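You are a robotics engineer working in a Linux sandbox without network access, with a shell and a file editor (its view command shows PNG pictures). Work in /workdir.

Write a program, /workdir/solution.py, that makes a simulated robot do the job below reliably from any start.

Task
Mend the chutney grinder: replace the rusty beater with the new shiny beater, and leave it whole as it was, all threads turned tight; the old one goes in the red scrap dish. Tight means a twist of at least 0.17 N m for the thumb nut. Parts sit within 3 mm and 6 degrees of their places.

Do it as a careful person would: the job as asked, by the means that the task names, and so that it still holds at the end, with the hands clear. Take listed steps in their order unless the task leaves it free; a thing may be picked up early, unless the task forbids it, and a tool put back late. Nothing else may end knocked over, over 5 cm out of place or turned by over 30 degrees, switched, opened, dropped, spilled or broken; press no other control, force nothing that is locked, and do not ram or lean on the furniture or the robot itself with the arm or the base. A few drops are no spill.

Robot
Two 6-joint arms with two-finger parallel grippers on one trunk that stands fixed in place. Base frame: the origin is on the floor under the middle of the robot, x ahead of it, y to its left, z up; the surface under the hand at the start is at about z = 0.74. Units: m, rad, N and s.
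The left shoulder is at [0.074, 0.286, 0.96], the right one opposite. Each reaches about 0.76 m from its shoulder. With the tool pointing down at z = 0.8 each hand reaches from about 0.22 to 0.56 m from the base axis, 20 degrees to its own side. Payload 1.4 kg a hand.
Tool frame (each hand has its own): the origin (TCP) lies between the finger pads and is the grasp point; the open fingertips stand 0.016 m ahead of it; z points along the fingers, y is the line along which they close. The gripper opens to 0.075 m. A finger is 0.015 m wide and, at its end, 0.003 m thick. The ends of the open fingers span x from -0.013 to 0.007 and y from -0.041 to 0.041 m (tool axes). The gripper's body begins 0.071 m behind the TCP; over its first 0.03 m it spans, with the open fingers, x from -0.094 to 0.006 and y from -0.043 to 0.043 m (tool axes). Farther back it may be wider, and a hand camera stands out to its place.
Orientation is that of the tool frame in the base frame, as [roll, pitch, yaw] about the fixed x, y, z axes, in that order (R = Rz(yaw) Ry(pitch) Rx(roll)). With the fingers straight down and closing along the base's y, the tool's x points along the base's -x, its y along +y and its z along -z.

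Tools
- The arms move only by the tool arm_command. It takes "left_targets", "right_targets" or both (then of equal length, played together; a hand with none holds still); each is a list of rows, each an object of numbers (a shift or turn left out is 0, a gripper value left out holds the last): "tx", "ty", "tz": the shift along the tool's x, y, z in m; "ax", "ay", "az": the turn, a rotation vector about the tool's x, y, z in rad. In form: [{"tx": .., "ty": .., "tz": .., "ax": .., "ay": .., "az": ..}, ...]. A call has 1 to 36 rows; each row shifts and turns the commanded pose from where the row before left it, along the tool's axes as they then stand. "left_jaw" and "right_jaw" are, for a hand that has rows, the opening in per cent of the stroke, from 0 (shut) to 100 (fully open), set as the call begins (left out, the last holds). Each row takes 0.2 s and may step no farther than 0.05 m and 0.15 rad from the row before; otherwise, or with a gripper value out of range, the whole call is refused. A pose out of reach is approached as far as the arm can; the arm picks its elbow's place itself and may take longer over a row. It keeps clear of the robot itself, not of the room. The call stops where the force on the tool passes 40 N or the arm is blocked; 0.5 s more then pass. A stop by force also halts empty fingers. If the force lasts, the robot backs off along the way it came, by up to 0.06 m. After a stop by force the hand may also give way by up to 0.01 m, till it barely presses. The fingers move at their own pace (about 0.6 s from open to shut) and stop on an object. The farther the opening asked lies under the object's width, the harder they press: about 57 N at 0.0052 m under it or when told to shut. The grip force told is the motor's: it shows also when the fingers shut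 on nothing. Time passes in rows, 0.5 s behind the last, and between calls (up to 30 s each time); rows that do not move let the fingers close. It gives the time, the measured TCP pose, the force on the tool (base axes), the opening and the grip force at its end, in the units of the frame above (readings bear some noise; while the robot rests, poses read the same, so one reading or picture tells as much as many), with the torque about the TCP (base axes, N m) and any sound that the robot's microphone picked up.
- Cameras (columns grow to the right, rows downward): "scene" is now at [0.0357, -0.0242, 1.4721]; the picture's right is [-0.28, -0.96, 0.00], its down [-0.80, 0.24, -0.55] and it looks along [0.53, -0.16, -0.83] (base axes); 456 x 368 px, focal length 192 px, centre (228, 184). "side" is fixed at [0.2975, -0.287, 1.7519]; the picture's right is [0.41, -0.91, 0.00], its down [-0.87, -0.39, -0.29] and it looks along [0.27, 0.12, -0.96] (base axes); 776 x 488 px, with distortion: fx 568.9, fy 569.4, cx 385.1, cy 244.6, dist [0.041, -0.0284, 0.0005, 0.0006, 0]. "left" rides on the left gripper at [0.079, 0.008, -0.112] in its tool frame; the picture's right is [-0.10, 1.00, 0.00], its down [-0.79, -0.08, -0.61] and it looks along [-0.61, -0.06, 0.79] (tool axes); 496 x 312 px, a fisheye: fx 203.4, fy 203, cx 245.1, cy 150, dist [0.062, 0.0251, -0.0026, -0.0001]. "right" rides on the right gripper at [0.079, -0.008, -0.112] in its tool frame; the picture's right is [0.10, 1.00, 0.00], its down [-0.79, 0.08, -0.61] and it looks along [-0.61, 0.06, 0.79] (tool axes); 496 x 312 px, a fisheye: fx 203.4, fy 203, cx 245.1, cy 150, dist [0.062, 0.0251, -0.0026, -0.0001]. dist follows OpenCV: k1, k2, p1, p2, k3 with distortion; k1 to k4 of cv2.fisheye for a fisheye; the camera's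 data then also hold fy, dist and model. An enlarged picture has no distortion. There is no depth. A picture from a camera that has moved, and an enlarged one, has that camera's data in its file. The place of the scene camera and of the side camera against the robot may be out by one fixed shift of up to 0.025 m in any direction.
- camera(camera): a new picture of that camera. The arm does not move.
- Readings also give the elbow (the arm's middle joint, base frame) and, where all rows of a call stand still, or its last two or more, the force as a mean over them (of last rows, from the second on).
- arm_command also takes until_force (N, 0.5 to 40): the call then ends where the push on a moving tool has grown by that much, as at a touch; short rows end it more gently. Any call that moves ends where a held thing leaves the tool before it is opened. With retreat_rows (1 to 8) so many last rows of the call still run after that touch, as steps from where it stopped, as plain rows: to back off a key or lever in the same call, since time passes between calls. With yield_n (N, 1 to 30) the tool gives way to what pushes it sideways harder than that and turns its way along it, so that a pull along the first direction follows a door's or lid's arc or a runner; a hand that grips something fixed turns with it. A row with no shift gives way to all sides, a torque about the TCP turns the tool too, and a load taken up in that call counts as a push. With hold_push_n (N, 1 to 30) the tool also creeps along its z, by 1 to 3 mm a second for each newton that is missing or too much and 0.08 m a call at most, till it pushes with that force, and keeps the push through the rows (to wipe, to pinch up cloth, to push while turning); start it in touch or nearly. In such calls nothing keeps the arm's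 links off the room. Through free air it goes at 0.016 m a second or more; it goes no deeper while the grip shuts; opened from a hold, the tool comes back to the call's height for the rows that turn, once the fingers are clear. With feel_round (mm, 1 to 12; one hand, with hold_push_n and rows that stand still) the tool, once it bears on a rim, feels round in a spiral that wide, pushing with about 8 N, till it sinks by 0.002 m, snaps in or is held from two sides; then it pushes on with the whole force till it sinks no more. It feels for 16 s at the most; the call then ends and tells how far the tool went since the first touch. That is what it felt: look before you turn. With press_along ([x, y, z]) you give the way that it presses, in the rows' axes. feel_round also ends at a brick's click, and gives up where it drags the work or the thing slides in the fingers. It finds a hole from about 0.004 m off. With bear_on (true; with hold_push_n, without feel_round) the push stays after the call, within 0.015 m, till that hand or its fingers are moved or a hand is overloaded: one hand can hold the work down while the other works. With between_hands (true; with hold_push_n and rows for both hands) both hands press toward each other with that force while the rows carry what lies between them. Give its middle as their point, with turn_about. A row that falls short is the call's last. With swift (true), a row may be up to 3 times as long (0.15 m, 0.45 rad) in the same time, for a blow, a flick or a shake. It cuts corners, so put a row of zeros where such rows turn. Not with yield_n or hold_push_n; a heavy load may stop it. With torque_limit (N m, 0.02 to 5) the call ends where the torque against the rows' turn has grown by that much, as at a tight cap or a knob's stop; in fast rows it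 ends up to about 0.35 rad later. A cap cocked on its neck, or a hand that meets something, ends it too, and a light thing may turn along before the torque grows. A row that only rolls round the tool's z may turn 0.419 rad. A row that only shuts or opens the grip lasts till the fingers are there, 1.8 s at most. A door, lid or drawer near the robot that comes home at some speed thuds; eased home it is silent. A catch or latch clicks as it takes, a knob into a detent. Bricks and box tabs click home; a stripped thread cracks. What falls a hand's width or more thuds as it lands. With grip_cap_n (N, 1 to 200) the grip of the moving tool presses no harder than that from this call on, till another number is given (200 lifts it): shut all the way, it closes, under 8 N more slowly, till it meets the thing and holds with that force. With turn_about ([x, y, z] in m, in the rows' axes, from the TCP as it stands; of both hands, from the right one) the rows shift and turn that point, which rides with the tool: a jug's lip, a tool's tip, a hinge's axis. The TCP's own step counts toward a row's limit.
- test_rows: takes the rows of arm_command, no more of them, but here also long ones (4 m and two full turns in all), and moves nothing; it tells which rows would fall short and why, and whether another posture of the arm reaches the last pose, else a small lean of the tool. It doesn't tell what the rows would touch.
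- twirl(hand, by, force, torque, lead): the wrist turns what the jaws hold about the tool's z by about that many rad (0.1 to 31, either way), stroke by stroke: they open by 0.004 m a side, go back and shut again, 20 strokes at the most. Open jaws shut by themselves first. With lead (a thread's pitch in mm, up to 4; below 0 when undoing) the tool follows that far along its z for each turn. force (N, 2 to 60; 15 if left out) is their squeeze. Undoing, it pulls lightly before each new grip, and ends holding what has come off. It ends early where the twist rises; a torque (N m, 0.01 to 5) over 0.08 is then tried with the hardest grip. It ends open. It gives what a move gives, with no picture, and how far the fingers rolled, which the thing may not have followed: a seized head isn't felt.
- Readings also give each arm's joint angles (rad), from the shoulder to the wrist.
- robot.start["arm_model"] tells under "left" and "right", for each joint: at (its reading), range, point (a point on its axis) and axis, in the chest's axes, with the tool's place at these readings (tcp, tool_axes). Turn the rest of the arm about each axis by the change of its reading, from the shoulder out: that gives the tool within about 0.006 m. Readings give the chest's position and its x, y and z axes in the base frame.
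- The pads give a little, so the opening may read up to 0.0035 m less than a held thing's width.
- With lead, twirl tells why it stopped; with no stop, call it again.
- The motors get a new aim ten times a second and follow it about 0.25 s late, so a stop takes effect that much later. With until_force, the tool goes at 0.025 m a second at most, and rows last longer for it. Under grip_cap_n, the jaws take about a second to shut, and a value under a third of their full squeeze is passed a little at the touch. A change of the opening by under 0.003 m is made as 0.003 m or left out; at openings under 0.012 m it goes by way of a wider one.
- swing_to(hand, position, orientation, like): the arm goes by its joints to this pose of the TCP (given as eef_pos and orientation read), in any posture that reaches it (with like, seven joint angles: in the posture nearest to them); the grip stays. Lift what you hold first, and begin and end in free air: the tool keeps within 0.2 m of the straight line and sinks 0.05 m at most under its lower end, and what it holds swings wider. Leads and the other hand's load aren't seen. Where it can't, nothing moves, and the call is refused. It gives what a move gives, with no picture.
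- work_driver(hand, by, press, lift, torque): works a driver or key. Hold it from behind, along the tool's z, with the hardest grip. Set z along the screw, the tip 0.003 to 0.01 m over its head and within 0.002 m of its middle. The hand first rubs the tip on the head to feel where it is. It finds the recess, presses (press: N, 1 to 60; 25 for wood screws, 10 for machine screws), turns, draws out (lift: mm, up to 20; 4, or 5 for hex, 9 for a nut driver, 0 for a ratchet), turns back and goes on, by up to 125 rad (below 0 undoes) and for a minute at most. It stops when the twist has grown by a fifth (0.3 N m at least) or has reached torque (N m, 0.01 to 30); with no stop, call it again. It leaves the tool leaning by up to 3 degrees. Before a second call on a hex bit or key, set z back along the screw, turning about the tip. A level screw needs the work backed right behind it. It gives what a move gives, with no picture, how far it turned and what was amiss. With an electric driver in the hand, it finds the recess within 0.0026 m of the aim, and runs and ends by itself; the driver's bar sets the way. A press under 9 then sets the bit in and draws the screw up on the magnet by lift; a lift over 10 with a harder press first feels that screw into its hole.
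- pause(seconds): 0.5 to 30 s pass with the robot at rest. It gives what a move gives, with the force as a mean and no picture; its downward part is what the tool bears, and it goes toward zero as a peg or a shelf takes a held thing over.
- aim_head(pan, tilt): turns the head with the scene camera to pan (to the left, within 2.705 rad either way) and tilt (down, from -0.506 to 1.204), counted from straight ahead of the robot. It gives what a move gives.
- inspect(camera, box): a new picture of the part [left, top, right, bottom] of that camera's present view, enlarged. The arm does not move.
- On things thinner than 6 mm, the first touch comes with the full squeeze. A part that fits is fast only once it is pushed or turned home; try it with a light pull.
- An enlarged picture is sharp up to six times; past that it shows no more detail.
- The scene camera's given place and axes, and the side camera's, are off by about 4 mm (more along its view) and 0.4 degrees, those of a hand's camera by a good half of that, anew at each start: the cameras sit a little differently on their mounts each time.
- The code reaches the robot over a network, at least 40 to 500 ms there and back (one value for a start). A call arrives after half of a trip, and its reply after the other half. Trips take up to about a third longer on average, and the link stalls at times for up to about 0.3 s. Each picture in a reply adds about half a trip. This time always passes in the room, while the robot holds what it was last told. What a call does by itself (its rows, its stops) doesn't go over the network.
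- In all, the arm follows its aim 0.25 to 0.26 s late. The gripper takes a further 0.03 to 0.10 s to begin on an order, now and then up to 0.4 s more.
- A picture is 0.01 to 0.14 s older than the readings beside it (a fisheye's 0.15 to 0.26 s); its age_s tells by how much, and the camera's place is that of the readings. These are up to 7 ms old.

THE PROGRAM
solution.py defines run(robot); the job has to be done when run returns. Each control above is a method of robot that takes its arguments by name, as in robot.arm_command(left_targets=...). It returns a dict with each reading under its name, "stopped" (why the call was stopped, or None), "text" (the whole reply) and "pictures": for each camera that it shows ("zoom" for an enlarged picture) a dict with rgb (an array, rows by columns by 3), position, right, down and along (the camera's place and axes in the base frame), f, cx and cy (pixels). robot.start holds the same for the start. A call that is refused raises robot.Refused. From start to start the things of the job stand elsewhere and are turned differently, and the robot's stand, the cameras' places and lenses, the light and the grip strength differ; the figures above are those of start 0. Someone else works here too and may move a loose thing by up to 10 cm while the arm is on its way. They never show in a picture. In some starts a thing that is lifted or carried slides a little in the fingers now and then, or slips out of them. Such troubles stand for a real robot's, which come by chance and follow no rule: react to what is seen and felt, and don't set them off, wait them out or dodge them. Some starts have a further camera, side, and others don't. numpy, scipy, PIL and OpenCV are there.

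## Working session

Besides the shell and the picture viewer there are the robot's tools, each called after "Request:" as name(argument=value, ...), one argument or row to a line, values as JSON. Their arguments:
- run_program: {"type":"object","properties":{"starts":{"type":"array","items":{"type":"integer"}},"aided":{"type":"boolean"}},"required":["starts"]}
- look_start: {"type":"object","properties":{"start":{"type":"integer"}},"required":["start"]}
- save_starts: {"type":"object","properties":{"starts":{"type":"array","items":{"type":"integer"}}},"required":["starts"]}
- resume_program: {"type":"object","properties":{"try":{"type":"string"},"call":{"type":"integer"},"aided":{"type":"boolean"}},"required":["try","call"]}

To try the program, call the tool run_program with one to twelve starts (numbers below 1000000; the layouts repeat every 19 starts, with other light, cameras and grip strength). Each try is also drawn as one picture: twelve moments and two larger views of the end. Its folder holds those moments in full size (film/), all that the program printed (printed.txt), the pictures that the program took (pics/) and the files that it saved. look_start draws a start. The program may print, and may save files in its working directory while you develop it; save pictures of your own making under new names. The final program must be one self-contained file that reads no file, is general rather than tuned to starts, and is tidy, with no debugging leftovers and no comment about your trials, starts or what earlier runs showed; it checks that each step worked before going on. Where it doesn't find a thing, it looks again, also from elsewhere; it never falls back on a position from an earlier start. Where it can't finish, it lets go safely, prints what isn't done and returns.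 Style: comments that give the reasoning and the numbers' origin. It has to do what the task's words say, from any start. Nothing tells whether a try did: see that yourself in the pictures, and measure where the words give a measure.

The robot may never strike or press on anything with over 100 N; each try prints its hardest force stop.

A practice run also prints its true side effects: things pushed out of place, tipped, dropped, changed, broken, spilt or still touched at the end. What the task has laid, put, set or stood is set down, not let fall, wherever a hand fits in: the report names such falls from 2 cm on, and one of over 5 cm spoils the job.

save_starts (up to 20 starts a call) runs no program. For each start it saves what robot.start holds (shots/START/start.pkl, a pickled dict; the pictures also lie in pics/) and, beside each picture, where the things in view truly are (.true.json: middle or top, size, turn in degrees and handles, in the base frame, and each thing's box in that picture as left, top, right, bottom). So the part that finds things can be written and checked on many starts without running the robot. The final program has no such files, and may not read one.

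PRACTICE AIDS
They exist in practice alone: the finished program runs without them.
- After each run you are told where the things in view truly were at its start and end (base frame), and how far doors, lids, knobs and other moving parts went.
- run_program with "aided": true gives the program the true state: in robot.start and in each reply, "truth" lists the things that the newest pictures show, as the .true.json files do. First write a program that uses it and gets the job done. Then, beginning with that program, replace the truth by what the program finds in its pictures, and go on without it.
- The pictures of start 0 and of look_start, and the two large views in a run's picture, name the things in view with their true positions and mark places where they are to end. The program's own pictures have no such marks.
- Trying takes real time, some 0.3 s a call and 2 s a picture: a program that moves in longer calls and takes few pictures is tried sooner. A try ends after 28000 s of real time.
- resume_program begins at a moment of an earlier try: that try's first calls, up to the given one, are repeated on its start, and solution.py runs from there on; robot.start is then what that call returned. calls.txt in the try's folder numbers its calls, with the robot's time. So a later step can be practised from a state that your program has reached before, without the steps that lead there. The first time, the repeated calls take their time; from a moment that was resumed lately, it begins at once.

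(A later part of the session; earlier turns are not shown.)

Request:
run_program(
  starts=[40,41,42,43,44,45,46,47,48,49,50,51],
  aided=true,
)

```text
start 40: the program ran to its end; ended at 615 s after 331 calls; force stops 0; side effects: beater rusty was dropped, not set down; picture: runs/046_start40/film.png
truly, at the start (base frame, m): chutney jar middle [0.485, 0.068, 0.795], turned -97.0 degrees; shiny beater middle [0.628, 0.016, 0.749], turned -153.0 degrees; thumb nut middle [0.488, 0.091, 0.827], turned -97.0 degrees; chutney jar lid middle [0.486, 0.074, 0.864], turned -97.0 degrees; rusty beater middle [0.488, 0.091, 0.799], turned -97.0 degrees; scrap dish top [0.772, -0.342, 0.744], turned -100.0 degrees; filter lid middle [0.423, 0.262, 0.753], turned -90.0 degrees; filter pot middle [0.523, 0.257, 0.775], turned -90.0 degrees; pressing disc middle [0.428, 0.362, 0.769], turned -90.0 degrees; pierced cup middle [0.523, 0.362, 0.773], turned -90.0 degrees; brass tray middle [0.498, -0.333, 0.748], turned -90.0 degrees
truly, at the end (base frame, m): chutney jar middle [0.447, -0.069, 0.795], turned 137.0 degrees; shiny beater middle [0.542, -0.274, 0.754], turned -178.0 degrees; sealing collar middle [0.459, -0.264, 0.749], turned 138.0 degrees; thumb nut middle [0.416, -0.263, 0.753], turned 173.0 degrees; chutney jar lid middle [0.469, -0.352, 0.764], turned 154.0 degrees; rusty beater middle [0.56, -0.255, 0.754], turned 103.0 degrees; scrap dish top [0.774, -0.342, 0.744], turned -100.0 degrees; pressing disc middle [0.428, 0.362, 0.769], turned -90.0 degrees; filter lid middle [0.423, 0.262, 0.753], turned -90.0 degrees; brass tray middle [0.498, -0.333, 0.748], turned -90.0 degrees; pierced cup middle [0.523, 0.362, 0.773],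 turned -90.0 degrees; filter pot middle [0.523, 0.257, 0.775], turned -90.0 degrees; red gift box right inner wall middle [0.493, 0.568, 0.741], turned to 0.0 degrees (shut 90.0, open 0.0); red gift box right wall top middle [0.493, 0.605, 0.741], turned to 0.0 degrees (shut 90.0, open 0.0); red gift box right front ear middle [0.404, 0.655, 0.741], turned to -0.0 degrees (shut 90.0, open 0.0)
truly, parts that move: red gift box right inner wall turns from 90 (shut) to 0 (open) degrees: 0 at the start, 0 to 0 on the way, 0 at the end; red gift box right front ear turns from 90 (shut) to 0 (open) degrees: -0 at the start, -0 to -0 on the way, -0 at the end; red gift box right wall top turns from 90 (shut) to 0 (open) degrees: 0 at the start, 0 to 0 on the way, 0 at the end; red gift box right outer wall turns from 90 (shut) to 0 (open) degrees: -0 at the start, -0 to -0 on the way, -0 at the end
failed at put the rusty beater in the scrap dish 37, in scrap_old_beater
    hand.set_down(self.into_dish, dish)
    ~~~~~~~~~~~~~^^^^^^^^^^^^^^^^^^^^^^
  File "solution.py", line 1396, in set_down
    raise Failed(f"the {self.held.name} doesn't come down on the {onto.name}")
<run_path>.Failed: the rusty beater doesn't come down on the scrap dish

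While letting go: there is no way to set the rusty beater down

start 41: the program ran to its end; ended at 983 s after 501 calls; force stops 0; side effects: none; picture: runs/046_start41/film.png
truly, at the start (base frame, m): chutney jar middle [0.502, 0.072, 0.795], turned -72.0 degrees; shiny beater middle [0.59, -0.095, 0.749], turned -92.0 degrees; sealing collar middle [0.495, 0.094, 0.813], turned -72.0 degrees; thumb nut middle [0.495, 0.094, 0.827], turned -72.0 degrees; chutney jar lid middle [0.5, 0.078, 0.864], turned -72.0 degrees; rusty beater middle [0.495, 0.094, 0.799], turned -72.0 degrees; scrap dish top [0.733, -0.332, 0.744], turned 17.0 degrees; filter lid middle [0.373, 0.262, 0.753], turned -90.0 degrees; filter pot middle [0.473, 0.257, 0.775], turned -90.0 degrees; pressing disc middle [0.378, 0.362, 0.769], turned -90.0 degrees; brass tray middle [0.448, -0.333, 0.748], turned -90.0 degrees; pierced cup middle [0.473, 0.362, 0.773], turned -90.0 degrees
truly, at the end (base frame, m): chutney jar middle [0.495, 0.069, 0.795], turned -73.0 degrees; shiny beater middle [0.489, 0.092, 0.799], turned 106.0 degrees; sealing collar middle [0.489, 0.092, 0.813], turned -90.0 degrees; thumb nut middle [0.488, 0.091, 0.827], turned -1.0 degrees; chutney jar lid middle [0.493, 0.075, 0.864], turned -73.0 degrees; rusty beater middle [0.738, -0.333, 0.753], turned 93.0 degrees; scrap dish top [0.734, -0.332, 0.744], turned 17.0 degrees; pressing disc middle [0.378, 0.362, 0.769], turned -90.0 degrees; filter lid middle [0.373, 0.262, 0.753], turned -90.0 degrees; filter pot middle [0.473, 0.257, 0.775], turned -90.0 degrees; brass tray middle [0.448, -0.333, 0.748], turned -90.0 degrees; pierced cup middle [0.473, 0.362, 0.773], turned -90.0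 degrees; red gift box right inner wall middle [0.443, 0.568, 0.741], turned to 0.0 degrees (shut 90.0, open 0.0); red gift box right wall top middle [0.443, 0.605, 0.741], turned to 0.0 degrees (shut 90.0, open 0.0); red gift box right front ear middle [0.354, 0.655, 0.741], turned to -0.0 degrees (shut 90.0, open 0.0)
truly, parts that move: red gift box right inner wall turns from 90 (shut) to 0 (open) degrees: 0 at the start, 0 to 0 on the way, 0 at the end; red gift box right wall top turns from 90 (shut) to 0 (open) degrees: 0 at the start, 0 to 0 on the way, 0 at the end; red gift box right front ear turns from 90 (shut) to 0 (open) degrees: -0 at the start, -0 to -0 on the way, -0 at the end
done

start 42: the program ran to its end; ended at 939 s after 485 calls; force stops 0; side effects: none; picture: runs/046_start42/film.png
truly, at the start (base frame, m): chutney jar middle [0.486, 0.043, 0.795], turned -110.0 degrees; shiny beater middle [0.602, -0.151, 0.749], turned 86.0 degrees; thumb nut middle [0.494, 0.064, 0.827], turned -110.0 degrees; chutney jar lid middle [0.488, 0.048, 0.864], turned -110.0 degrees; rusty beater middle [0.494, 0.064, 0.799], turned -110.0 degrees; scrap dish top [0.714, -0.282, 0.744], turned 40.0 degrees; filter lid middle [0.323, 0.262, 0.753], turned -90.0 degrees; filter pot middle [0.423, 0.257, 0.775], turned -90.0 degrees; pressing disc middle [0.328, 0.362, 0.769], turned -90.0 degrees; pierced cup middle [0.423, 0.362, 0.773], turned -90.0 degrees; brass tray middle [0.398, -0.333, 0.748], turned -90.0 degrees
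truly, at the end (base frame, m): chutney jar middle [0.483, 0.039, 0.795], turned -110.0 degrees; shiny beater middle [0.491, 0.06, 0.799], turned -111.0 degrees; sealing collar middle [0.492, 0.06, 0.813], turned -140.0 degrees; thumb nut middle [0.491, 0.061, 0.827], turned 47.0 degrees; chutney jar lid middle [0.485, 0.045, 0.864], turned -111.0 degrees; rusty beater middle [0.724, -0.278, 0.753], turned 89.0 degrees; scrap dish top [0.715, -0.282, 0.744], turned 40.0 degrees; pressing disc middle [0.328, 0.362, 0.769], turned -90.0 degrees; filter lid middle [0.323, 0.262, 0.753], turned -90.0 degrees; pierced cup middle [0.423, 0.362, 0.773], turned -90.0 degrees; filter pot middle [0.423, 0.257, 0.775], turned -90.0 degrees; brass tray middle [0.398, -0.333, 0.748], turned -90.0 degrees; red gift box right inner wall middle [0.393, 0.568, 0.741], turned to 0.0 degrees (shut 90.0, open 0.0); red gift box right wall top middle [0.393, 0.605, 0.741], turned to 0.0 degrees (shut 90.0, open 0.0); red gift box right front ear middle [0.304, 0.655, 0.741], turned to -0.0 degrees (shut 90.0, open 0.0); napkin middle [0.632, 0.313, 0.758], its own corners [[0.551, 0.354, 0.741], [0.606, 0.26, 0.741], [0.758, 0.276, 0.741], [0.608, 0.364, 0.747]], 20% lying open
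truly, parts that move: red gift box right inner wall turns from 90 (shut) to 0 (open) degrees: 0 at the start, 0 to 0 on the way, 0 at the end; red gift box right wall top turns from 90 (shut) to 0 (open) degrees: 0 at the start, 0 to 0 on the way, 0 at the end; red gift box right front ear turns from 90 (shut) to 0 (open) degrees: -0 at the start, -0 to -0 on the way, -0 at the end; red gift box right outer wall turns from 90 (shut) to 0 (open) degrees: -0 at the start, -0 to -0 on the way, -0 at the end
done

start 43: the program ran to its end; ended at 978 s after 448 calls; force stops 0; side effects: none; picture: runs/046_start43/film.png
truly, at the start (base frame, m): chutney jar middle [0.395, -0.019, 0.795], turned -72.0 degrees; shiny beater middle [0.578, -0.137, 0.749], turned -78.0 degrees; thumb nut middle [0.388, 0.003, 0.827], turned -72.0 degrees; chutney jar lid middle [0.393, -0.013, 0.864], turned -72.0 degrees; rusty beater middle [0.388, 0.003, 0.799], turned -72.0 degrees; scrap dish top [0.612, -0.295, 0.744], turned -92.0 degrees; filter lid middle [0.323, 0.262, 0.753], turned -90.0 degrees; brass tray middle [0.398, -0.333, 0.748], turned -90.0 degrees; filter pot middle [0.423, 0.257, 0.775], turned -90.0 degrees; pressing disc middle [0.328, 0.362, 0.769], turned -90.0 degrees; pierced cup middle [0.423, 0.362, 0.773], turned -90.0 degrees; red scrap dish middle [0.612, -0.295, 0.751], turned -92.0 degrees
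truly, at the end (base frame, m): chutney jar middle [0.395, -0.025, 0.795], turned -72.0 degrees; shiny beater middle [0.388, -0.002, 0.799], turned 108.0 degrees; sealing collar middle [0.388, -0.003, 0.813], turned -75.0 degrees; thumb nut middle [0.388, -0.003, 0.827], turned -8.0 degrees; chutney jar lid middle [0.394, -0.019, 0.864], turned -72.0 degrees; rusty beater middle [0.614, -0.295, 0.753], turned 89.0 degrees; scrap dish top [0.612, -0.295, 0.744], turned -92.0 degrees; pressing disc middle [0.328, 0.362, 0.769], turned -90.0 degrees; filter lid middle [0.323, 0.262, 0.753], turned -90.0 degrees; filter pot middle [0.423, 0.257, 0.775], turned -90.0 degrees; pierced cup middle [0.423, 0.362, 0.773], turned -90.0 degrees; brass tray middle [0.398, -0.333, 0.748], turned -90.0 degrees; red gift box right inner wall middle [0.393, 0.568, 0.741], turned to 0.0 degrees (shut 90.0, open 0.0); red gift box right wall top middle [0.393, 0.605, 0.741], turned to 0.0 degrees (shut 90.0, open 0.0); red scrap dish middle [0.612, -0.295, 0.751], turned -92.0 degrees; napkin middle [0.632, 0.313, 0.758], its own corners [[0.551, 0.354, 0.741], [0.606, 0.26, 0.741], [0.758, 0.276, 0.741], [0.608, 0.364, 0.747]], 20% lying open
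truly, parts that move: red gift box right inner wall turns from 90 (shut) to 0 (open) degrees: 0 at the start, 0 to 0 on the way, 0 at the end; red gift box right wall top turns from 90 (shut) to 0 (open) degrees: 0 at the start, 0 to 0 on the way, 0 at the end; red gift box right front ear turns from 90 (shut) to 0 (open) degrees: -0 at the start, -0 to -0 on the way, -0 at the end
done

start 44: the program ran to its end; ended at 930 s after 455 calls; force stops 0; side effects: none; picture: runs/046_start44/film.png
truly, at the start (base frame, m): chutney jar middle [0.409, -0.047, 0.795], turned -72.0 degrees; shiny beater middle [0.629, -0.151, 0.749], turned -149.0 degrees; sealing collar middle [0.402, -0.025, 0.813], turned -72.0 degrees; thumb nut middle [0.402, -0.025, 0.827], turned -72.0 degrees; chutney jar lid middle [0.407, -0.041, 0.864], turned -72.0 degrees; rusty beater middle [0.402, -0.025, 0.799], turned -72.0 degrees; scrap dish top [0.712, -0.321, 0.744], turned 12.0 degrees; pressing disc middle [0.378, 0.362, 0.769], turned -90.0 degrees; pierced cup middle [0.473, 0.362, 0.773], turned -90.0 degrees; filter lid middle [0.373, 0.262, 0.753], turned -90.0 degrees; red gift box right inner wall middle [0.443, 0.568, 0.741], turned to 0.0 degrees (shut 90.0, open 0.0); filter pot middle [0.473, 0.257, 0.775], turned -90.0 degrees; brass tray middle [0.448, -0.333, 0.748], turned -90.0 degrees; red gift box right wall top middle [0.443, 0.605, 0.741], turned to 0.0 degrees (shut 90.0, open 0.0); red gift box right front ear middle [0.354, 0.655, 0.741], turned to -0.0 degrees (shut 90.0, open 0.0); red gift box right outer wall middle [0.443, 0.642, 0.741], turned to -0.0 degrees (shut 90.0, open 0.0)
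truly, at the end (base frame, m): chutney jar middle [0.409, -0.052, 0.795], turned -73.0 degrees; shiny beater middle [0.402, -0.03, 0.799], turned 107.0 degrees; sealing collar middle [0.403, -0.029, 0.813], turned -75.0 degrees; thumb nut middle [0.402, -0.03, 0.827], turned 15.0 degrees; chutney jar lid middle [0.407, -0.046, 0.864], turned -73.0 degrees; rusty beater middle [0.716, -0.319, 0.753], turned 87.0 degrees; scrap dish top [0.713, -0.321, 0.744], turned 12.0 degrees; pressing disc middle [0.378, 0.362, 0.769], turned -90.0 degrees; filter lid middle [0.373, 0.262, 0.753], turned -90.0 degrees; pierced cup middle [0.473, 0.362, 0.773], turned -90.0 degrees; filter pot middle [0.473, 0.257, 0.775], turned -90.0 degrees; brass tray middle [0.448, -0.333, 0.748], turned -90.0 degrees; red gift box right inner wall middle [0.443, 0.568, 0.741], turned to 0.0 degrees (shut 90.0, open 0.0); red gift box right wall top middle [0.443, 0.605, 0.741], turned to 0.0 degrees (shut 90.0, open 0.0); red gift box right front ear middle [0.354, 0.655, 0.741], turned to -0.0 degrees (shut 90.0, open 0.0)
truly, parts that move: red gift box right inner wall turns from 90 (shut) to 0 (open) degrees: 0 at the start, 0 to 0 on the way, 0 at the end; red gift box right wall top turns from 90 (shut) to 0 (open) degrees: 0 at the start, 0 to 0 on the way, 0 at the end; red gift box right front ear turns from 90 (shut) to 0 (open) degrees: -0 at the start, -0 to -0 on the way, -0 at the end; red gift box right outer wall turns from 90 (shut) to 0 (open) degrees: -0 at the start, -0 to -0 on the way, -0 at the end
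done

start 45: the program ran to its end; ended at 835 s after 433 calls; force stops 0; side effects: none; picture: runs/046_start45/film.png
truly, at the start (base frame, m): chutney jar middle [0.436, 0.049, 0.795], turned -81.0 degrees; shiny beater middle [0.624, -0.203, 0.749], turned 135.0 degrees; sealing collar middle [0.433, 0.072, 0.813], turned -81.0 degrees; thumb nut middle [0.433, 0.072, 0.827], turned -81.0 degrees; chutney jar lid middle [0.435, 0.055, 0.864], turned -81.0 degrees; rusty beater middle [0.433, 0.072, 0.799], turned -81.0 degrees; scrap dish top [0.683, -0.388, 0.744], turned -86.0 degrees; filter lid middle [0.323, 0.262, 0.753], turned -90.0 degrees; filter pot middle [0.423, 0.257, 0.775], turned -90.0 degrees; brass tray middle [0.398, -0.333, 0.748], turned -90.0 degrees; pressing disc middle [0.328, 0.362, 0.769], turned -90.0 degrees; pierced cup middle [0.423, 0.362, 0.773], turned -90.0 degrees; napkin middle [0.632, 0.313, 0.758], its own corners [[0.551, 0.354, 0.741], [0.606, 0.26, 0.741], [0.758, 0.276, 0.741], [0.608, 0.364, 0.747]], 20% lying open
truly, at the end (base frame, m): chutney jar middle [0.439, 0.045, 0.795], turned -81.0 degrees; shiny beater middle [0.436, 0.069, 0.799], turned -81.0 degrees; sealing collar middle [0.436, 0.069, 0.813], turned -76.0 degrees; thumb nut middle [0.436, 0.068, 0.827], turned 6.0 degrees; chutney jar lid middle [0.438, 0.051, 0.864], turned -81.0 degrees; rusty beater middle [0.688, -0.385, 0.753], turned 83.0 degrees; scrap dish top [0.683, -0.388, 0.744], turned -86.0 degrees; pressing disc middle [0.328, 0.362, 0.769], turned -90.0 degrees; filter lid middle [0.323, 0.262, 0.753], turned -90.0 degrees; pierced cup middle [0.423, 0.362, 0.773], turned -90.0 degrees; filter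 pot middle [0.423, 0.257, 0.775], turned -90.0 degrees; brass tray middle [0.398, -0.333, 0.748], turned -90.0 degrees; red gift box right inner wall middle [0.393, 0.568, 0.741], turned to 0.0 degrees (shut 90.0, open 0.0); red gift box right wall top middle [0.393, 0.605, 0.741], turned to 0.0 degrees (shut 90.0, open 0.0); red gift box right front ear middle [0.304, 0.655, 0.741], turned to -0.0 degrees (shut 90.0, open 0.0); napkin middle [0.632, 0.313, 0.758], its own corners [[0.551, 0.354, 0.741], [0.606, 0.26, 0.741], [0.758, 0.276, 0.741], [0.608, 0.364, 0.747]], 20% lying open
truly, parts that move: red gift box right inner wall turns from 90 (shut) to 0 (open) degrees: 0 at the start, 0 to 0 on the way, 0 at the end; red gift box right wall top turns from 90 (shut) to 0 (open) degrees: 0 at the start, 0 to 0 on the way, 0 at the end; red gift box right front ear turns from 90 (shut) to 0 (open) degrees: -0 at the start, -0 to -0 on the way, -0 at the end; red gift box right outer wall turns from 90 (shut) to 0 (open) degrees: -0 at the start, -0 to -0 on the way, -0 at the end
done

start 46: the program ran to its end; ended at 943 s after 489 calls; force stops 0; side effects: none; picture: runs/046_start46/film.png
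truly, at the start (base frame, m): chutney jar middle [0.377, -0.038, 0.795], turned -83.0 degrees; shiny beater middle [0.583, -0.154, 0.749], turned -32.0 degrees; sealing collar middle [0.374, -0.015, 0.813], turned -83.0 degrees; thumb nut middle [0.374, -0.015, 0.827], turned -83.0 degrees; chutney jar lid middle [0.376, -0.032, 0.864], turned -83.0 degrees; rusty beater middle [0.374, -0.015, 0.799], turned -83.0 degrees; scrap dish top [0.643, -0.34, 0.744], turned 139.0 degrees; brass tray middle [0.398, -0.333, 0.748], turned -90.0 degrees; filter lid middle [0.323, 0.262, 0.753], turned -90.0 degrees; filter pot middle [0.423, 0.257, 0.775], turned -90.0 degrees; pressing disc middle [0.328, 0.362, 0.769], turned -90.0 degrees; pierced cup middle [0.423, 0.362, 0.773], turned -90.0 degrees; red scrap dish middle [0.643, -0.34, 0.751], turned 139.0 degrees
truly, at the end (base frame, m): chutney jar middle [0.377, -0.041, 0.795], turned -83.0 degrees; shiny beater middle [0.375, -0.018, 0.799], turned 97.0 degrees; sealing collar middle [0.375, -0.018, 0.813], turned -97.0 degrees; thumb nut middle [0.374, -0.019, 0.827], turned 3.0 degrees; chutney jar lid middle [0.376, -0.035, 0.864], turned -84.0 degrees; rusty beater middle [0.641, -0.339, 0.753], turned 85.0 degrees; scrap dish top [0.643, -0.34, 0.744], turned 139.0 degrees; pressing disc middle [0.328, 0.362, 0.769], turned -90.0 degrees; filter lid middle [0.323, 0.262, 0.753], turned -90.0 degrees; filter pot middle [0.423, 0.257, 0.775], turned -90.0 degrees; brass tray middle [0.398, -0.333, 0.748], turned -90.0 degrees; pierced cup middle [0.423, 0.362, 0.773], turned -90.0 degrees; red gift box right inner wall middle [0.393, 0.568, 0.741], turned to 0.0 degrees (shut 90.0, open 0.0); red gift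 box right wall top middle [0.393, 0.605, 0.741], turned to 0.0 degrees (shut 90.0, open 0.0); napkin middle [0.632, 0.313, 0.758], its own corners [[0.551, 0.354, 0.741], [0.606, 0.26, 0.741], [0.758, 0.276, 0.741], [0.608, 0.364, 0.747]], 20% lying open; red gift box right front ear middle [0.304, 0.655, 0.741], turned to -0.0 degrees (shut 90.0, open 0.0)
truly, parts that move: red gift box right inner wall turns from 90 (shut) to 0 (open) degrees: 0 at the start, 0 to 0 on the way, 0 at the end; red gift box right wall top turns from 90 (shut) to 0 (open) degrees: 0 at the start, 0 to 0 on the way, 0 at the end; red gift box right front ear turns from 90 (shut) to 0 (open) degrees: -0 at the start, -0 to -0 on the way, -0 at the end
done

start 47: the program ran to its end; ended at 1087 s after 482 calls; force stops 0; side effects: none; picture: runs/046_start47/film.png
truly, at the start (base frame, m): chutney jar middle [0.411, -0.027, 0.795], turned -22.0 degrees; shiny beater middle [0.643, -0.168, 0.749], turned 109.0 degrees; thumb nut middle [0.39, -0.018, 0.827], turned -22.0 degrees; chutney jar lid middle [0.406, -0.025, 0.864], turned -22.0 degrees; rusty beater middle [0.39, -0.018, 0.799], turned -22.0 degrees; scrap dish top [0.746, -0.33, 0.744], turned -19.0 degrees; brass tray middle [0.448, -0.333, 0.748], turned -90.0 degrees; filter lid middle [0.373, 0.262, 0.753], turned -90.0 degrees; filter pot middle [0.473, 0.257, 0.775], turned -90.0 degrees; pressing disc middle [0.378, 0.362, 0.769], turned -90.0 degrees; pierced cup middle [0.473, 0.362, 0.773], turned -90.0 degrees
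truly, at the end (base frame, m): chutney jar middle [0.4, -0.077, 0.795], turned 134.0 degrees; shiny beater middle [0.416, -0.094, 0.799], turned 134.0 degrees; sealing collar middle [0.416, -0.094, 0.813], turned 107.0 degrees; thumb nut middle [0.416, -0.094, 0.827], turned -139.0 degrees; chutney jar lid middle [0.433, -0.358, 0.764], turned 171.0 degrees; rusty beater middle [0.752, -0.33, 0.753], turned 90.0 degrees; scrap dish top [0.746, -0.33, 0.744], turned -19.0 degrees; pressing disc middle [0.378, 0.362, 0.769], turned -90.0 degrees; filter lid middle [0.373, 0.262, 0.753], turned -90.0 degrees; brass tray middle [0.448, -0.333, 0.748], turned -90.0 degrees; filter pot middle [0.473, 0.257, 0.775], turned -90.0 degrees; pierced cup middle [0.473, 0.362, 0.773], turned -90.0 degrees; red gift box right inner wall middle [0.443, 0.568, 0.741], turned to 0.0 degrees (shut 90.0, open 0.0); red gift box right wall top middle [0.443, 0.605, 0.741], turned to 0.0 degrees (shut 90.0, open 0.0); red gift box right front ear middle [0.354, 0.655, 0.741], turned to -0.0 degrees (shut 90.0, open 0.0)
truly, parts that move: red gift box right inner wall turns from 90 (shut) to 0 (open) degrees: 0 at the start, 0 to 0 on the way, 0 at the end; red gift box right wall top turns from 90 (shut) to 0 (open) degrees: 0 at the start, 0 to 0 on the way, 0 at the end; red gift box right front ear turns from 90 (shut) to 0 (open) degrees: -0 at the start, -0 to -0 on the way, -0 at the end; red gift box right outer wall turns from 90 (shut) to 0 (open) degrees: -0 at the start, -0 to -0 on the way, -0 at the end
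failed at shut the lid  i); job.attempt(step)
                                                             ~~~~~~~~~~~^^^^^^
  File "solution.py", line 1481, in attempt
    return step()
  File "solution.py", line 2014, in shut_lid
    raise Failed("the lid doesn't snap shut")
<run_path>.Failed: the lid doesn't snap shut

start 48: the program ran to its end; ended at 956 s after 447 calls; force stops 0; side effects: none; picture: runs/046_start48/film.png
truly, at the start (base frame, m): chutney jar middle [0.413, 0.067, 0.795], turned -123.0 degrees; shiny beater middle [0.646, -0.256, 0.749], turned -96.0 degrees; sealing collar middle [0.425, 0.086, 0.813], turned -123.0 degrees; thumb nut middle [0.425, 0.086, 0.827], turned -123.0 degrees; chutney jar lid middle [0.416, 0.072, 0.864], turned -123.0 degrees; rusty beater middle [0.425, 0.086, 0.799], turned -123.0 degrees; scrap dish top [0.684, -0.372, 0.744], turned -79.0 degrees; pressing disc middle [0.328, 0.362, 0.769], turned -90.0 degrees; pierced cup middle [0.423, 0.362, 0.773], turned -90.0 degrees; red gift box right inner wall middle [0.393, 0.568, 0.741], turned to 0.0 degrees (shut 90.0, open 0.0); filter lid middle [0.323, 0.262, 0.753], turned -90.0 degrees; red gift box right wall top middle [0.393, 0.605, 0.741], turned to 0.0 degrees (shut 90.0, open 0.0); red gift box right front ear middle [0.304, 0.655, 0.741], turned to -0.0 degrees (shut 90.0, open 0.0); filter pot middle [0.423, 0.257, 0.775], turned -90.0 degrees; brass tray middle [0.398, -0.333, 0.748], turned -90.0 degrees; red gift box right outer wall middle [0.393, 0.642, 0.741], turned to -0.0 degrees (shut 90.0, open 0.0)
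truly, at the end (base frame, m): chutney jar middle [0.414, 0.061, 0.795], turned -124.0 degrees; shiny beater middle [0.427, 0.08, 0.799], turned 55.0 degrees; sealing collar middle [0.427, 0.08, 0.813], turned -155.0 degrees; thumb nut middle [0.427, 0.08, 0.827], turned -46.0 degrees; chutney jar lid middle [0.417, 0.066, 0.864], turned -124.0 degrees; rusty beater middle [0.689, -0.371, 0.753], turned 87.0 degrees; scrap dish top [0.684, -0.372, 0.744], turned -79.0 degrees; pressing disc middle [0.328, 0.362, 0.769], turned -90.0 degrees; filter lid middle [0.323, 0.262, 0.753], turned -90.0 degrees; pierced cup middle [0.423, 0.362, 0.773], turned -90.0 degrees; filter pot middle [0.423, 0.257, 0.775], turned -90.0 degrees; brass tray middle [0.398, -0.333, 0.748], turned -90.0 degrees; red gift box right inner wall middle [0.393, 0.568, 0.741], turned to 0.0 degrees (shut 90.0, open 0.0); red gift box right wall top middle [0.393, 0.605, 0.741], turned to 0.0 degrees (shut 90.0, open 0.0); red gift box right front ear middle [0.304, 0.655, 0.741], turned to -0.0 degrees (shut 90.0, open 0.0); napkin middle [0.632, 0.313, 0.758], its own corners [[0.551, 0.354, 0.741], [0.606, 0.26, 0.741], [0.758, 0.276, 0.741], [0.608, 0.364, 0.747]], 20% lying open
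truly, parts that move: red gift box right inner wall turns from 90 (shut) to 0 (open) degrees: 0 at the start, 0 to 0 on the way, 0 at the end; red gift box right wall top turns from 90 (shut) to 0 (open) degrees: 0 at the start, 0 to 0 on the way, 0 at the end; red gift box right front ear turns from 90 (shut) to 0 (open) degrees: -0 at the start, -0 to -0 on the way, -0 at the end; red gift box right outer wall turns from 90 (shut) to 0 (open) degrees: -0 at the start, -0 to -0 on the way, -0 at the end
done

start 49: the program ran to its end; ended at 1033 s after 484 calls; force stops 0; side effects: none; picture: runs/046_start49/film.png
truly, at the start (base frame, m): chutney jar middle [0.506, 0.057, 0.795], turned -54.0 degrees; shiny beater middle [0.732, -0.286, 0.749], turned 52.0 degrees; thumb nut middle [0.492, 0.076, 0.827], turned -54.0 degrees; chutney jar lid middle [0.502, 0.062, 0.864], turned -54.0 degrees; rusty beater middle [0.492, 0.076, 0.799], turned -54.0 degrees; scrap dish top [0.6, -0.393, 0.744], turned -96.0 degrees; pressing disc middle [0.328, 0.362, 0.769], turned -90.0 degrees; pierced cup middle [0.423, 0.362, 0.773], turned -90.0 degrees; red gift box right inner wall middle [0.393, 0.568, 0.741], turned to 0.0 degrees (shut 90.0, open 0.0); filter lid middle [0.323, 0.262, 0.753], turned -90.0 degrees; red gift box right wall top middle [0.393, 0.605, 0.741], turned to 0.0 degrees (shut 90.0, open 0.0); red gift box right front ear middle [0.304, 0.655, 0.741], turned to -0.0 degrees (shut 90.0, open 0.0); brass tray middle [0.398, -0.333, 0.748], turned -90.0 degrees; filter pot middle [0.423, 0.257, 0.775], turned -90.0 degrees; red gift box right outer wall middle [0.393, 0.642, 0.741], turned to -0.0 degrees (shut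 90.0, open 0.0); red gift box right back ear middle [0.482, 0.655, 0.741], turned to 0.0 degrees (shut 90.0, open 0.0)
truly, at the end (base frame, m): chutney jar middle [0.503, 0.048, 0.795], turned -55.0 degrees; shiny beater middle [0.49, 0.067, 0.799], turned -55.0 degrees; sealing collar middle [0.49, 0.067, 0.813], turned -77.0 degrees; thumb nut middle [0.49, 0.067, 0.827], turned 33.0 degrees; chutney jar lid middle [0.5, 0.053, 0.864], turned -55.0 degrees; rusty beater middle [0.603, -0.393, 0.753], turned 87.0 degrees; scrap dish top [0.601, -0.393, 0.744], turned -96.0 degrees; pressing disc middle [0.328, 0.362, 0.769], turned -90.0 degrees; filter lid middle [0.323, 0.262, 0.753], turned -90.0 degrees; filter pot middle [0.423, 0.257, 0.775], turned -90.0 degrees; pierced cup middle [0.423, 0.362, 0.773], turned -90.0 degrees; brass tray middle [0.398, -0.333, 0.748], turned -90.0 degrees; red gift box right inner wall middle [0.393, 0.568, 0.741], turned to 0.0 degrees (shut 90.0, open 0.0); red gift box right wall top middle [0.393, 0.605, 0.741], turned to 0.0 degrees (shut 90.0, open 0.0); red scrap dish middle [0.601, -0.393, 0.751], turned -96.0 degrees; napkin middle [0.632, 0.313, 0.758], its own corners [[0.551, 0.354, 0.741], [0.606, 0.26, 0.741], [0.758, 0.276, 0.741], [0.608, 0.364, 0.747]], 20% lying open
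truly, parts that move: red gift box right inner wall turns from 90 (shut) to 0 (open) degrees: 0 at the start, 0 to 0 on the way, 0 at the end; red gift box right wall top turns from 90 (shut) to 0 (open) degrees: 0 at the start, 0 to 0 on the way, 0 at the end; red gift box right front ear turns from 90 (shut) to 0 (open) degrees: -0 at the start, -0 to -0 on the way, -0 at the end; red gift box right outer wall turns from 90 (shut) to 0 (open) degrees: -0 at the start, -0 to -0 on the way, -0 at the end; red gift box right back ear turns from 90 (shut) to 0 (open) degrees: 0 at the start, 0 to 0 on the way, 0 at the end
done

start 50: the program ran to its end; ended at 987 s after 486 calls; force stops 0; side effects: none; picture: runs/046_start50/film.png
truly, at the start (base frame, m): chutney jar middle [0.489, 0.085, 0.795], turned -113.0 degrees; shiny beater middle [0.535, -0.139, 0.749], turned 9.0 degrees; thumb nut middle [0.498, 0.106, 0.827], turned -113.0 degrees; chutney jar lid middle [0.491, 0.091, 0.864], turned -113.0 degrees; scrap dish top [0.713, -0.311, 0.744], turned -156.0 degrees; filter lid middle [0.323, 0.262, 0.753], turned -90.0 degrees; filter pot middle [0.423, 0.257, 0.775], turned -90.0 degrees; pressing disc middle [0.328, 0.362, 0.769], turned -90.0 degrees; pierced cup middle [0.423, 0.362, 0.773], turned -90.0 degrees; brass tray middle [0.398, -0.333, 0.748], turned -90.0 degrees; leaflet middle [0.692, 0.018, 0.889], turned -92.0 degrees; napkin middle [0.632, 0.313, 0.758], its own corners [[0.551, 0.354, 0.741], [0.606, 0.26, 0.741], [0.758, 0.277, 0.741], [0.608, 0.364, 0.747]], 20% lying open
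truly, at the end (base frame, m): chutney jar middle [0.486, 0.082, 0.795], turned -112.0 degrees; shiny beater middle [0.495, 0.103, 0.799], turned 68.0 degrees; sealing collar middle [0.495, 0.103, 0.813], turned -109.0 degrees; thumb nut middle [0.494, 0.103, 0.827], turned -24.0 degrees; chutney jar lid middle [0.488, 0.088, 0.864], turned -113.0 degrees; rusty beater middle [0.714, -0.31, 0.753], turned 89.0 degrees; scrap dish top [0.713, -0.311, 0.744], turned -156.0 degrees; pressing disc middle [0.328, 0.362, 0.769], turned -90.0 degrees; filter lid middle [0.323, 0.262, 0.753], turned -90.0 degrees; filter pot middle [0.423, 0.257, 0.775], turned -90.0 degrees; pierced cup middle [0.423, 0.362, 0.773], turned -90.0 degrees; brass tray middle [0.398, -0.333, 0.748], turned -90.0 degrees; red gift box right inner wall middle [0.393, 0.568, 0.741], turned to 0.0 degrees (shut 90.0, open 0.0); red gift box right wall top middle [0.393, 0.605, 0.741], turned to 0.0 degrees (shut 90.0, open 0.0); red gift box right front ear middle [0.304, 0.655, 0.741], turned to -0.0 degrees (shut 90.0, open 0.0); napkin middle [0.632, 0.313, 0.758], its own corners [[0.551, 0.354, 0.741], [0.606, 0.26, 0.741], [0.758, 0.277, 0.741], [0.608, 0.364, 0.747]], 20% lying open
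truly, parts that move: red gift box right inner wall turns from 90 (shut) to 0 (open) degrees: 0 at the start, 0 to 0 on the way, 0 at the end; red gift box right wall top turns from 90 (shut) to 0 (open) degrees: 0 at the start, 0 to 0 on the way, 0 at the end; red gift box right front ear turns from 90 (shut) to 0 (open) degrees: -0 at the start, -0 to -0 on the way, -0 at the end; red gift box right outer wall turns from 90 (shut) to 0 (open) degrees: -0 at the start, -0 to -0 on the way, -0 at the end
done

start 51: the program ran to its end; ended at 874 s after 443 calls; force stops 0; side effects: none; picture: runs/046_start51/film.png
truly, at the start (base frame, m): chutney jar middle [0.435, -0.058, 0.795], turned -107.0 degrees; shiny beater middle [0.61, -0.157, 0.749], turned 132.0 degrees; sealing collar middle [0.442, -0.036, 0.813], turned -107.0 degrees; thumb nut middle [0.442, -0.035, 0.827], turned -107.0 degrees; chutney jar lid middle [0.437, -0.052, 0.864], turned -107.0 degrees; rusty beater middle [0.442, -0.036, 0.799], turned -107.0 degrees; scrap dish top [0.648, -0.331, 0.744], turned -73.0 degrees; pressing disc middle [0.328, 0.362, 0.769], turned -90.0 degrees; pierced cup middle [0.423, 0.362, 0.773], turned -90.0 degrees; filter lid middle [0.323, 0.262, 0.753], turned -90.0 degrees; brass tray middle [0.398, -0.333, 0.748], turned -90.0 degrees; filter pot middle [0.423, 0.257, 0.775], turned -90.0 degrees; red gift box right inner wall middle [0.393, 0.568, 0.741], turned to 0.0 degrees (shut 90.0, open 0.0); red gift box right wall top middle [0.393, 0.605, 0.741], turned to 0.0 degrees (shut 90.0, open 0.0); red gift box right front ear middle [0.304, 0.655, 0.741], turned to -0.0 degrees (shut 90.0, open 0.0); red gift box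 right outer wall middle [0.393, 0.642, 0.741], turned to -0.0 degrees (shut 90.0, open 0.0)
truly, at the end (base frame, m): chutney jar middle [0.434, -0.065, 0.795], turned -108.0 degrees; shiny beater middle [0.442, -0.043, 0.799], turned -108.0 degrees; sealing collar middle [0.442, -0.043, 0.813], turned -108.0 degrees; thumb nut middle [0.441, -0.042, 0.827], turned -28.0 degrees; chutney jar lid middle [0.436, -0.059, 0.864], turned -108.0 degrees; rusty beater middle [0.649, -0.331, 0.753], turned 87.0 degrees; scrap dish top [0.648, -0.331, 0.744], turned -73.0 degrees; pressing disc middle [0.328, 0.362, 0.769], turned -90.0 degrees; filter lid middle [0.323, 0.262, 0.753], turned -90.0 degrees; pierced cup middle [0.423, 0.362, 0.773], turned -90.0 degrees; filter pot middle [0.423, 0.257, 0.775], turned -90.0 degrees; brass tray middle [0.398, -0.333, 0.748], turned -90.0 degrees; red gift box right inner wall middle [0.393, 0.568, 0.741], turned to 0.0 degrees (shut 90.0, open 0.0); red gift box right wall top middle [0.393, 0.605, 0.741], turned to 0.0 degrees (shut 90.0, open 0.0); red gift box right front ear middle [0.304, 0.655, 0.741], turned to -0.0 degrees (shut 90.0, open 0.0); napkin middle [0.632, 0.313, 0.758], its own corners [[0.551, 0.354, 0.741], [0.606, 0.26, 0.741], [0.758, 0.276, 0.741], [0.608, 0.364, 0.747]], 20% lying open
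truly, parts that move: red gift box right inner wall turns from 90 (shut) to 0 (open) degrees: 0 at the start, 0 to 0 on the way, 0 at the end; red gift box right wall top turns from 90 (shut) to 0 (open) degrees: 0 at the start, 0 to 0 on the way, 0 at the end; red gift box right front ear turns from 90 (shut) to 0 (open) degrees: -0 at the start, -0 to -0 on the way, -0 at the end; red gift box right outer wall turns from 90 (shut) to 0 (open) degrees: -0 at the start, -0 to -0 on the way, -0 at the end
done
```

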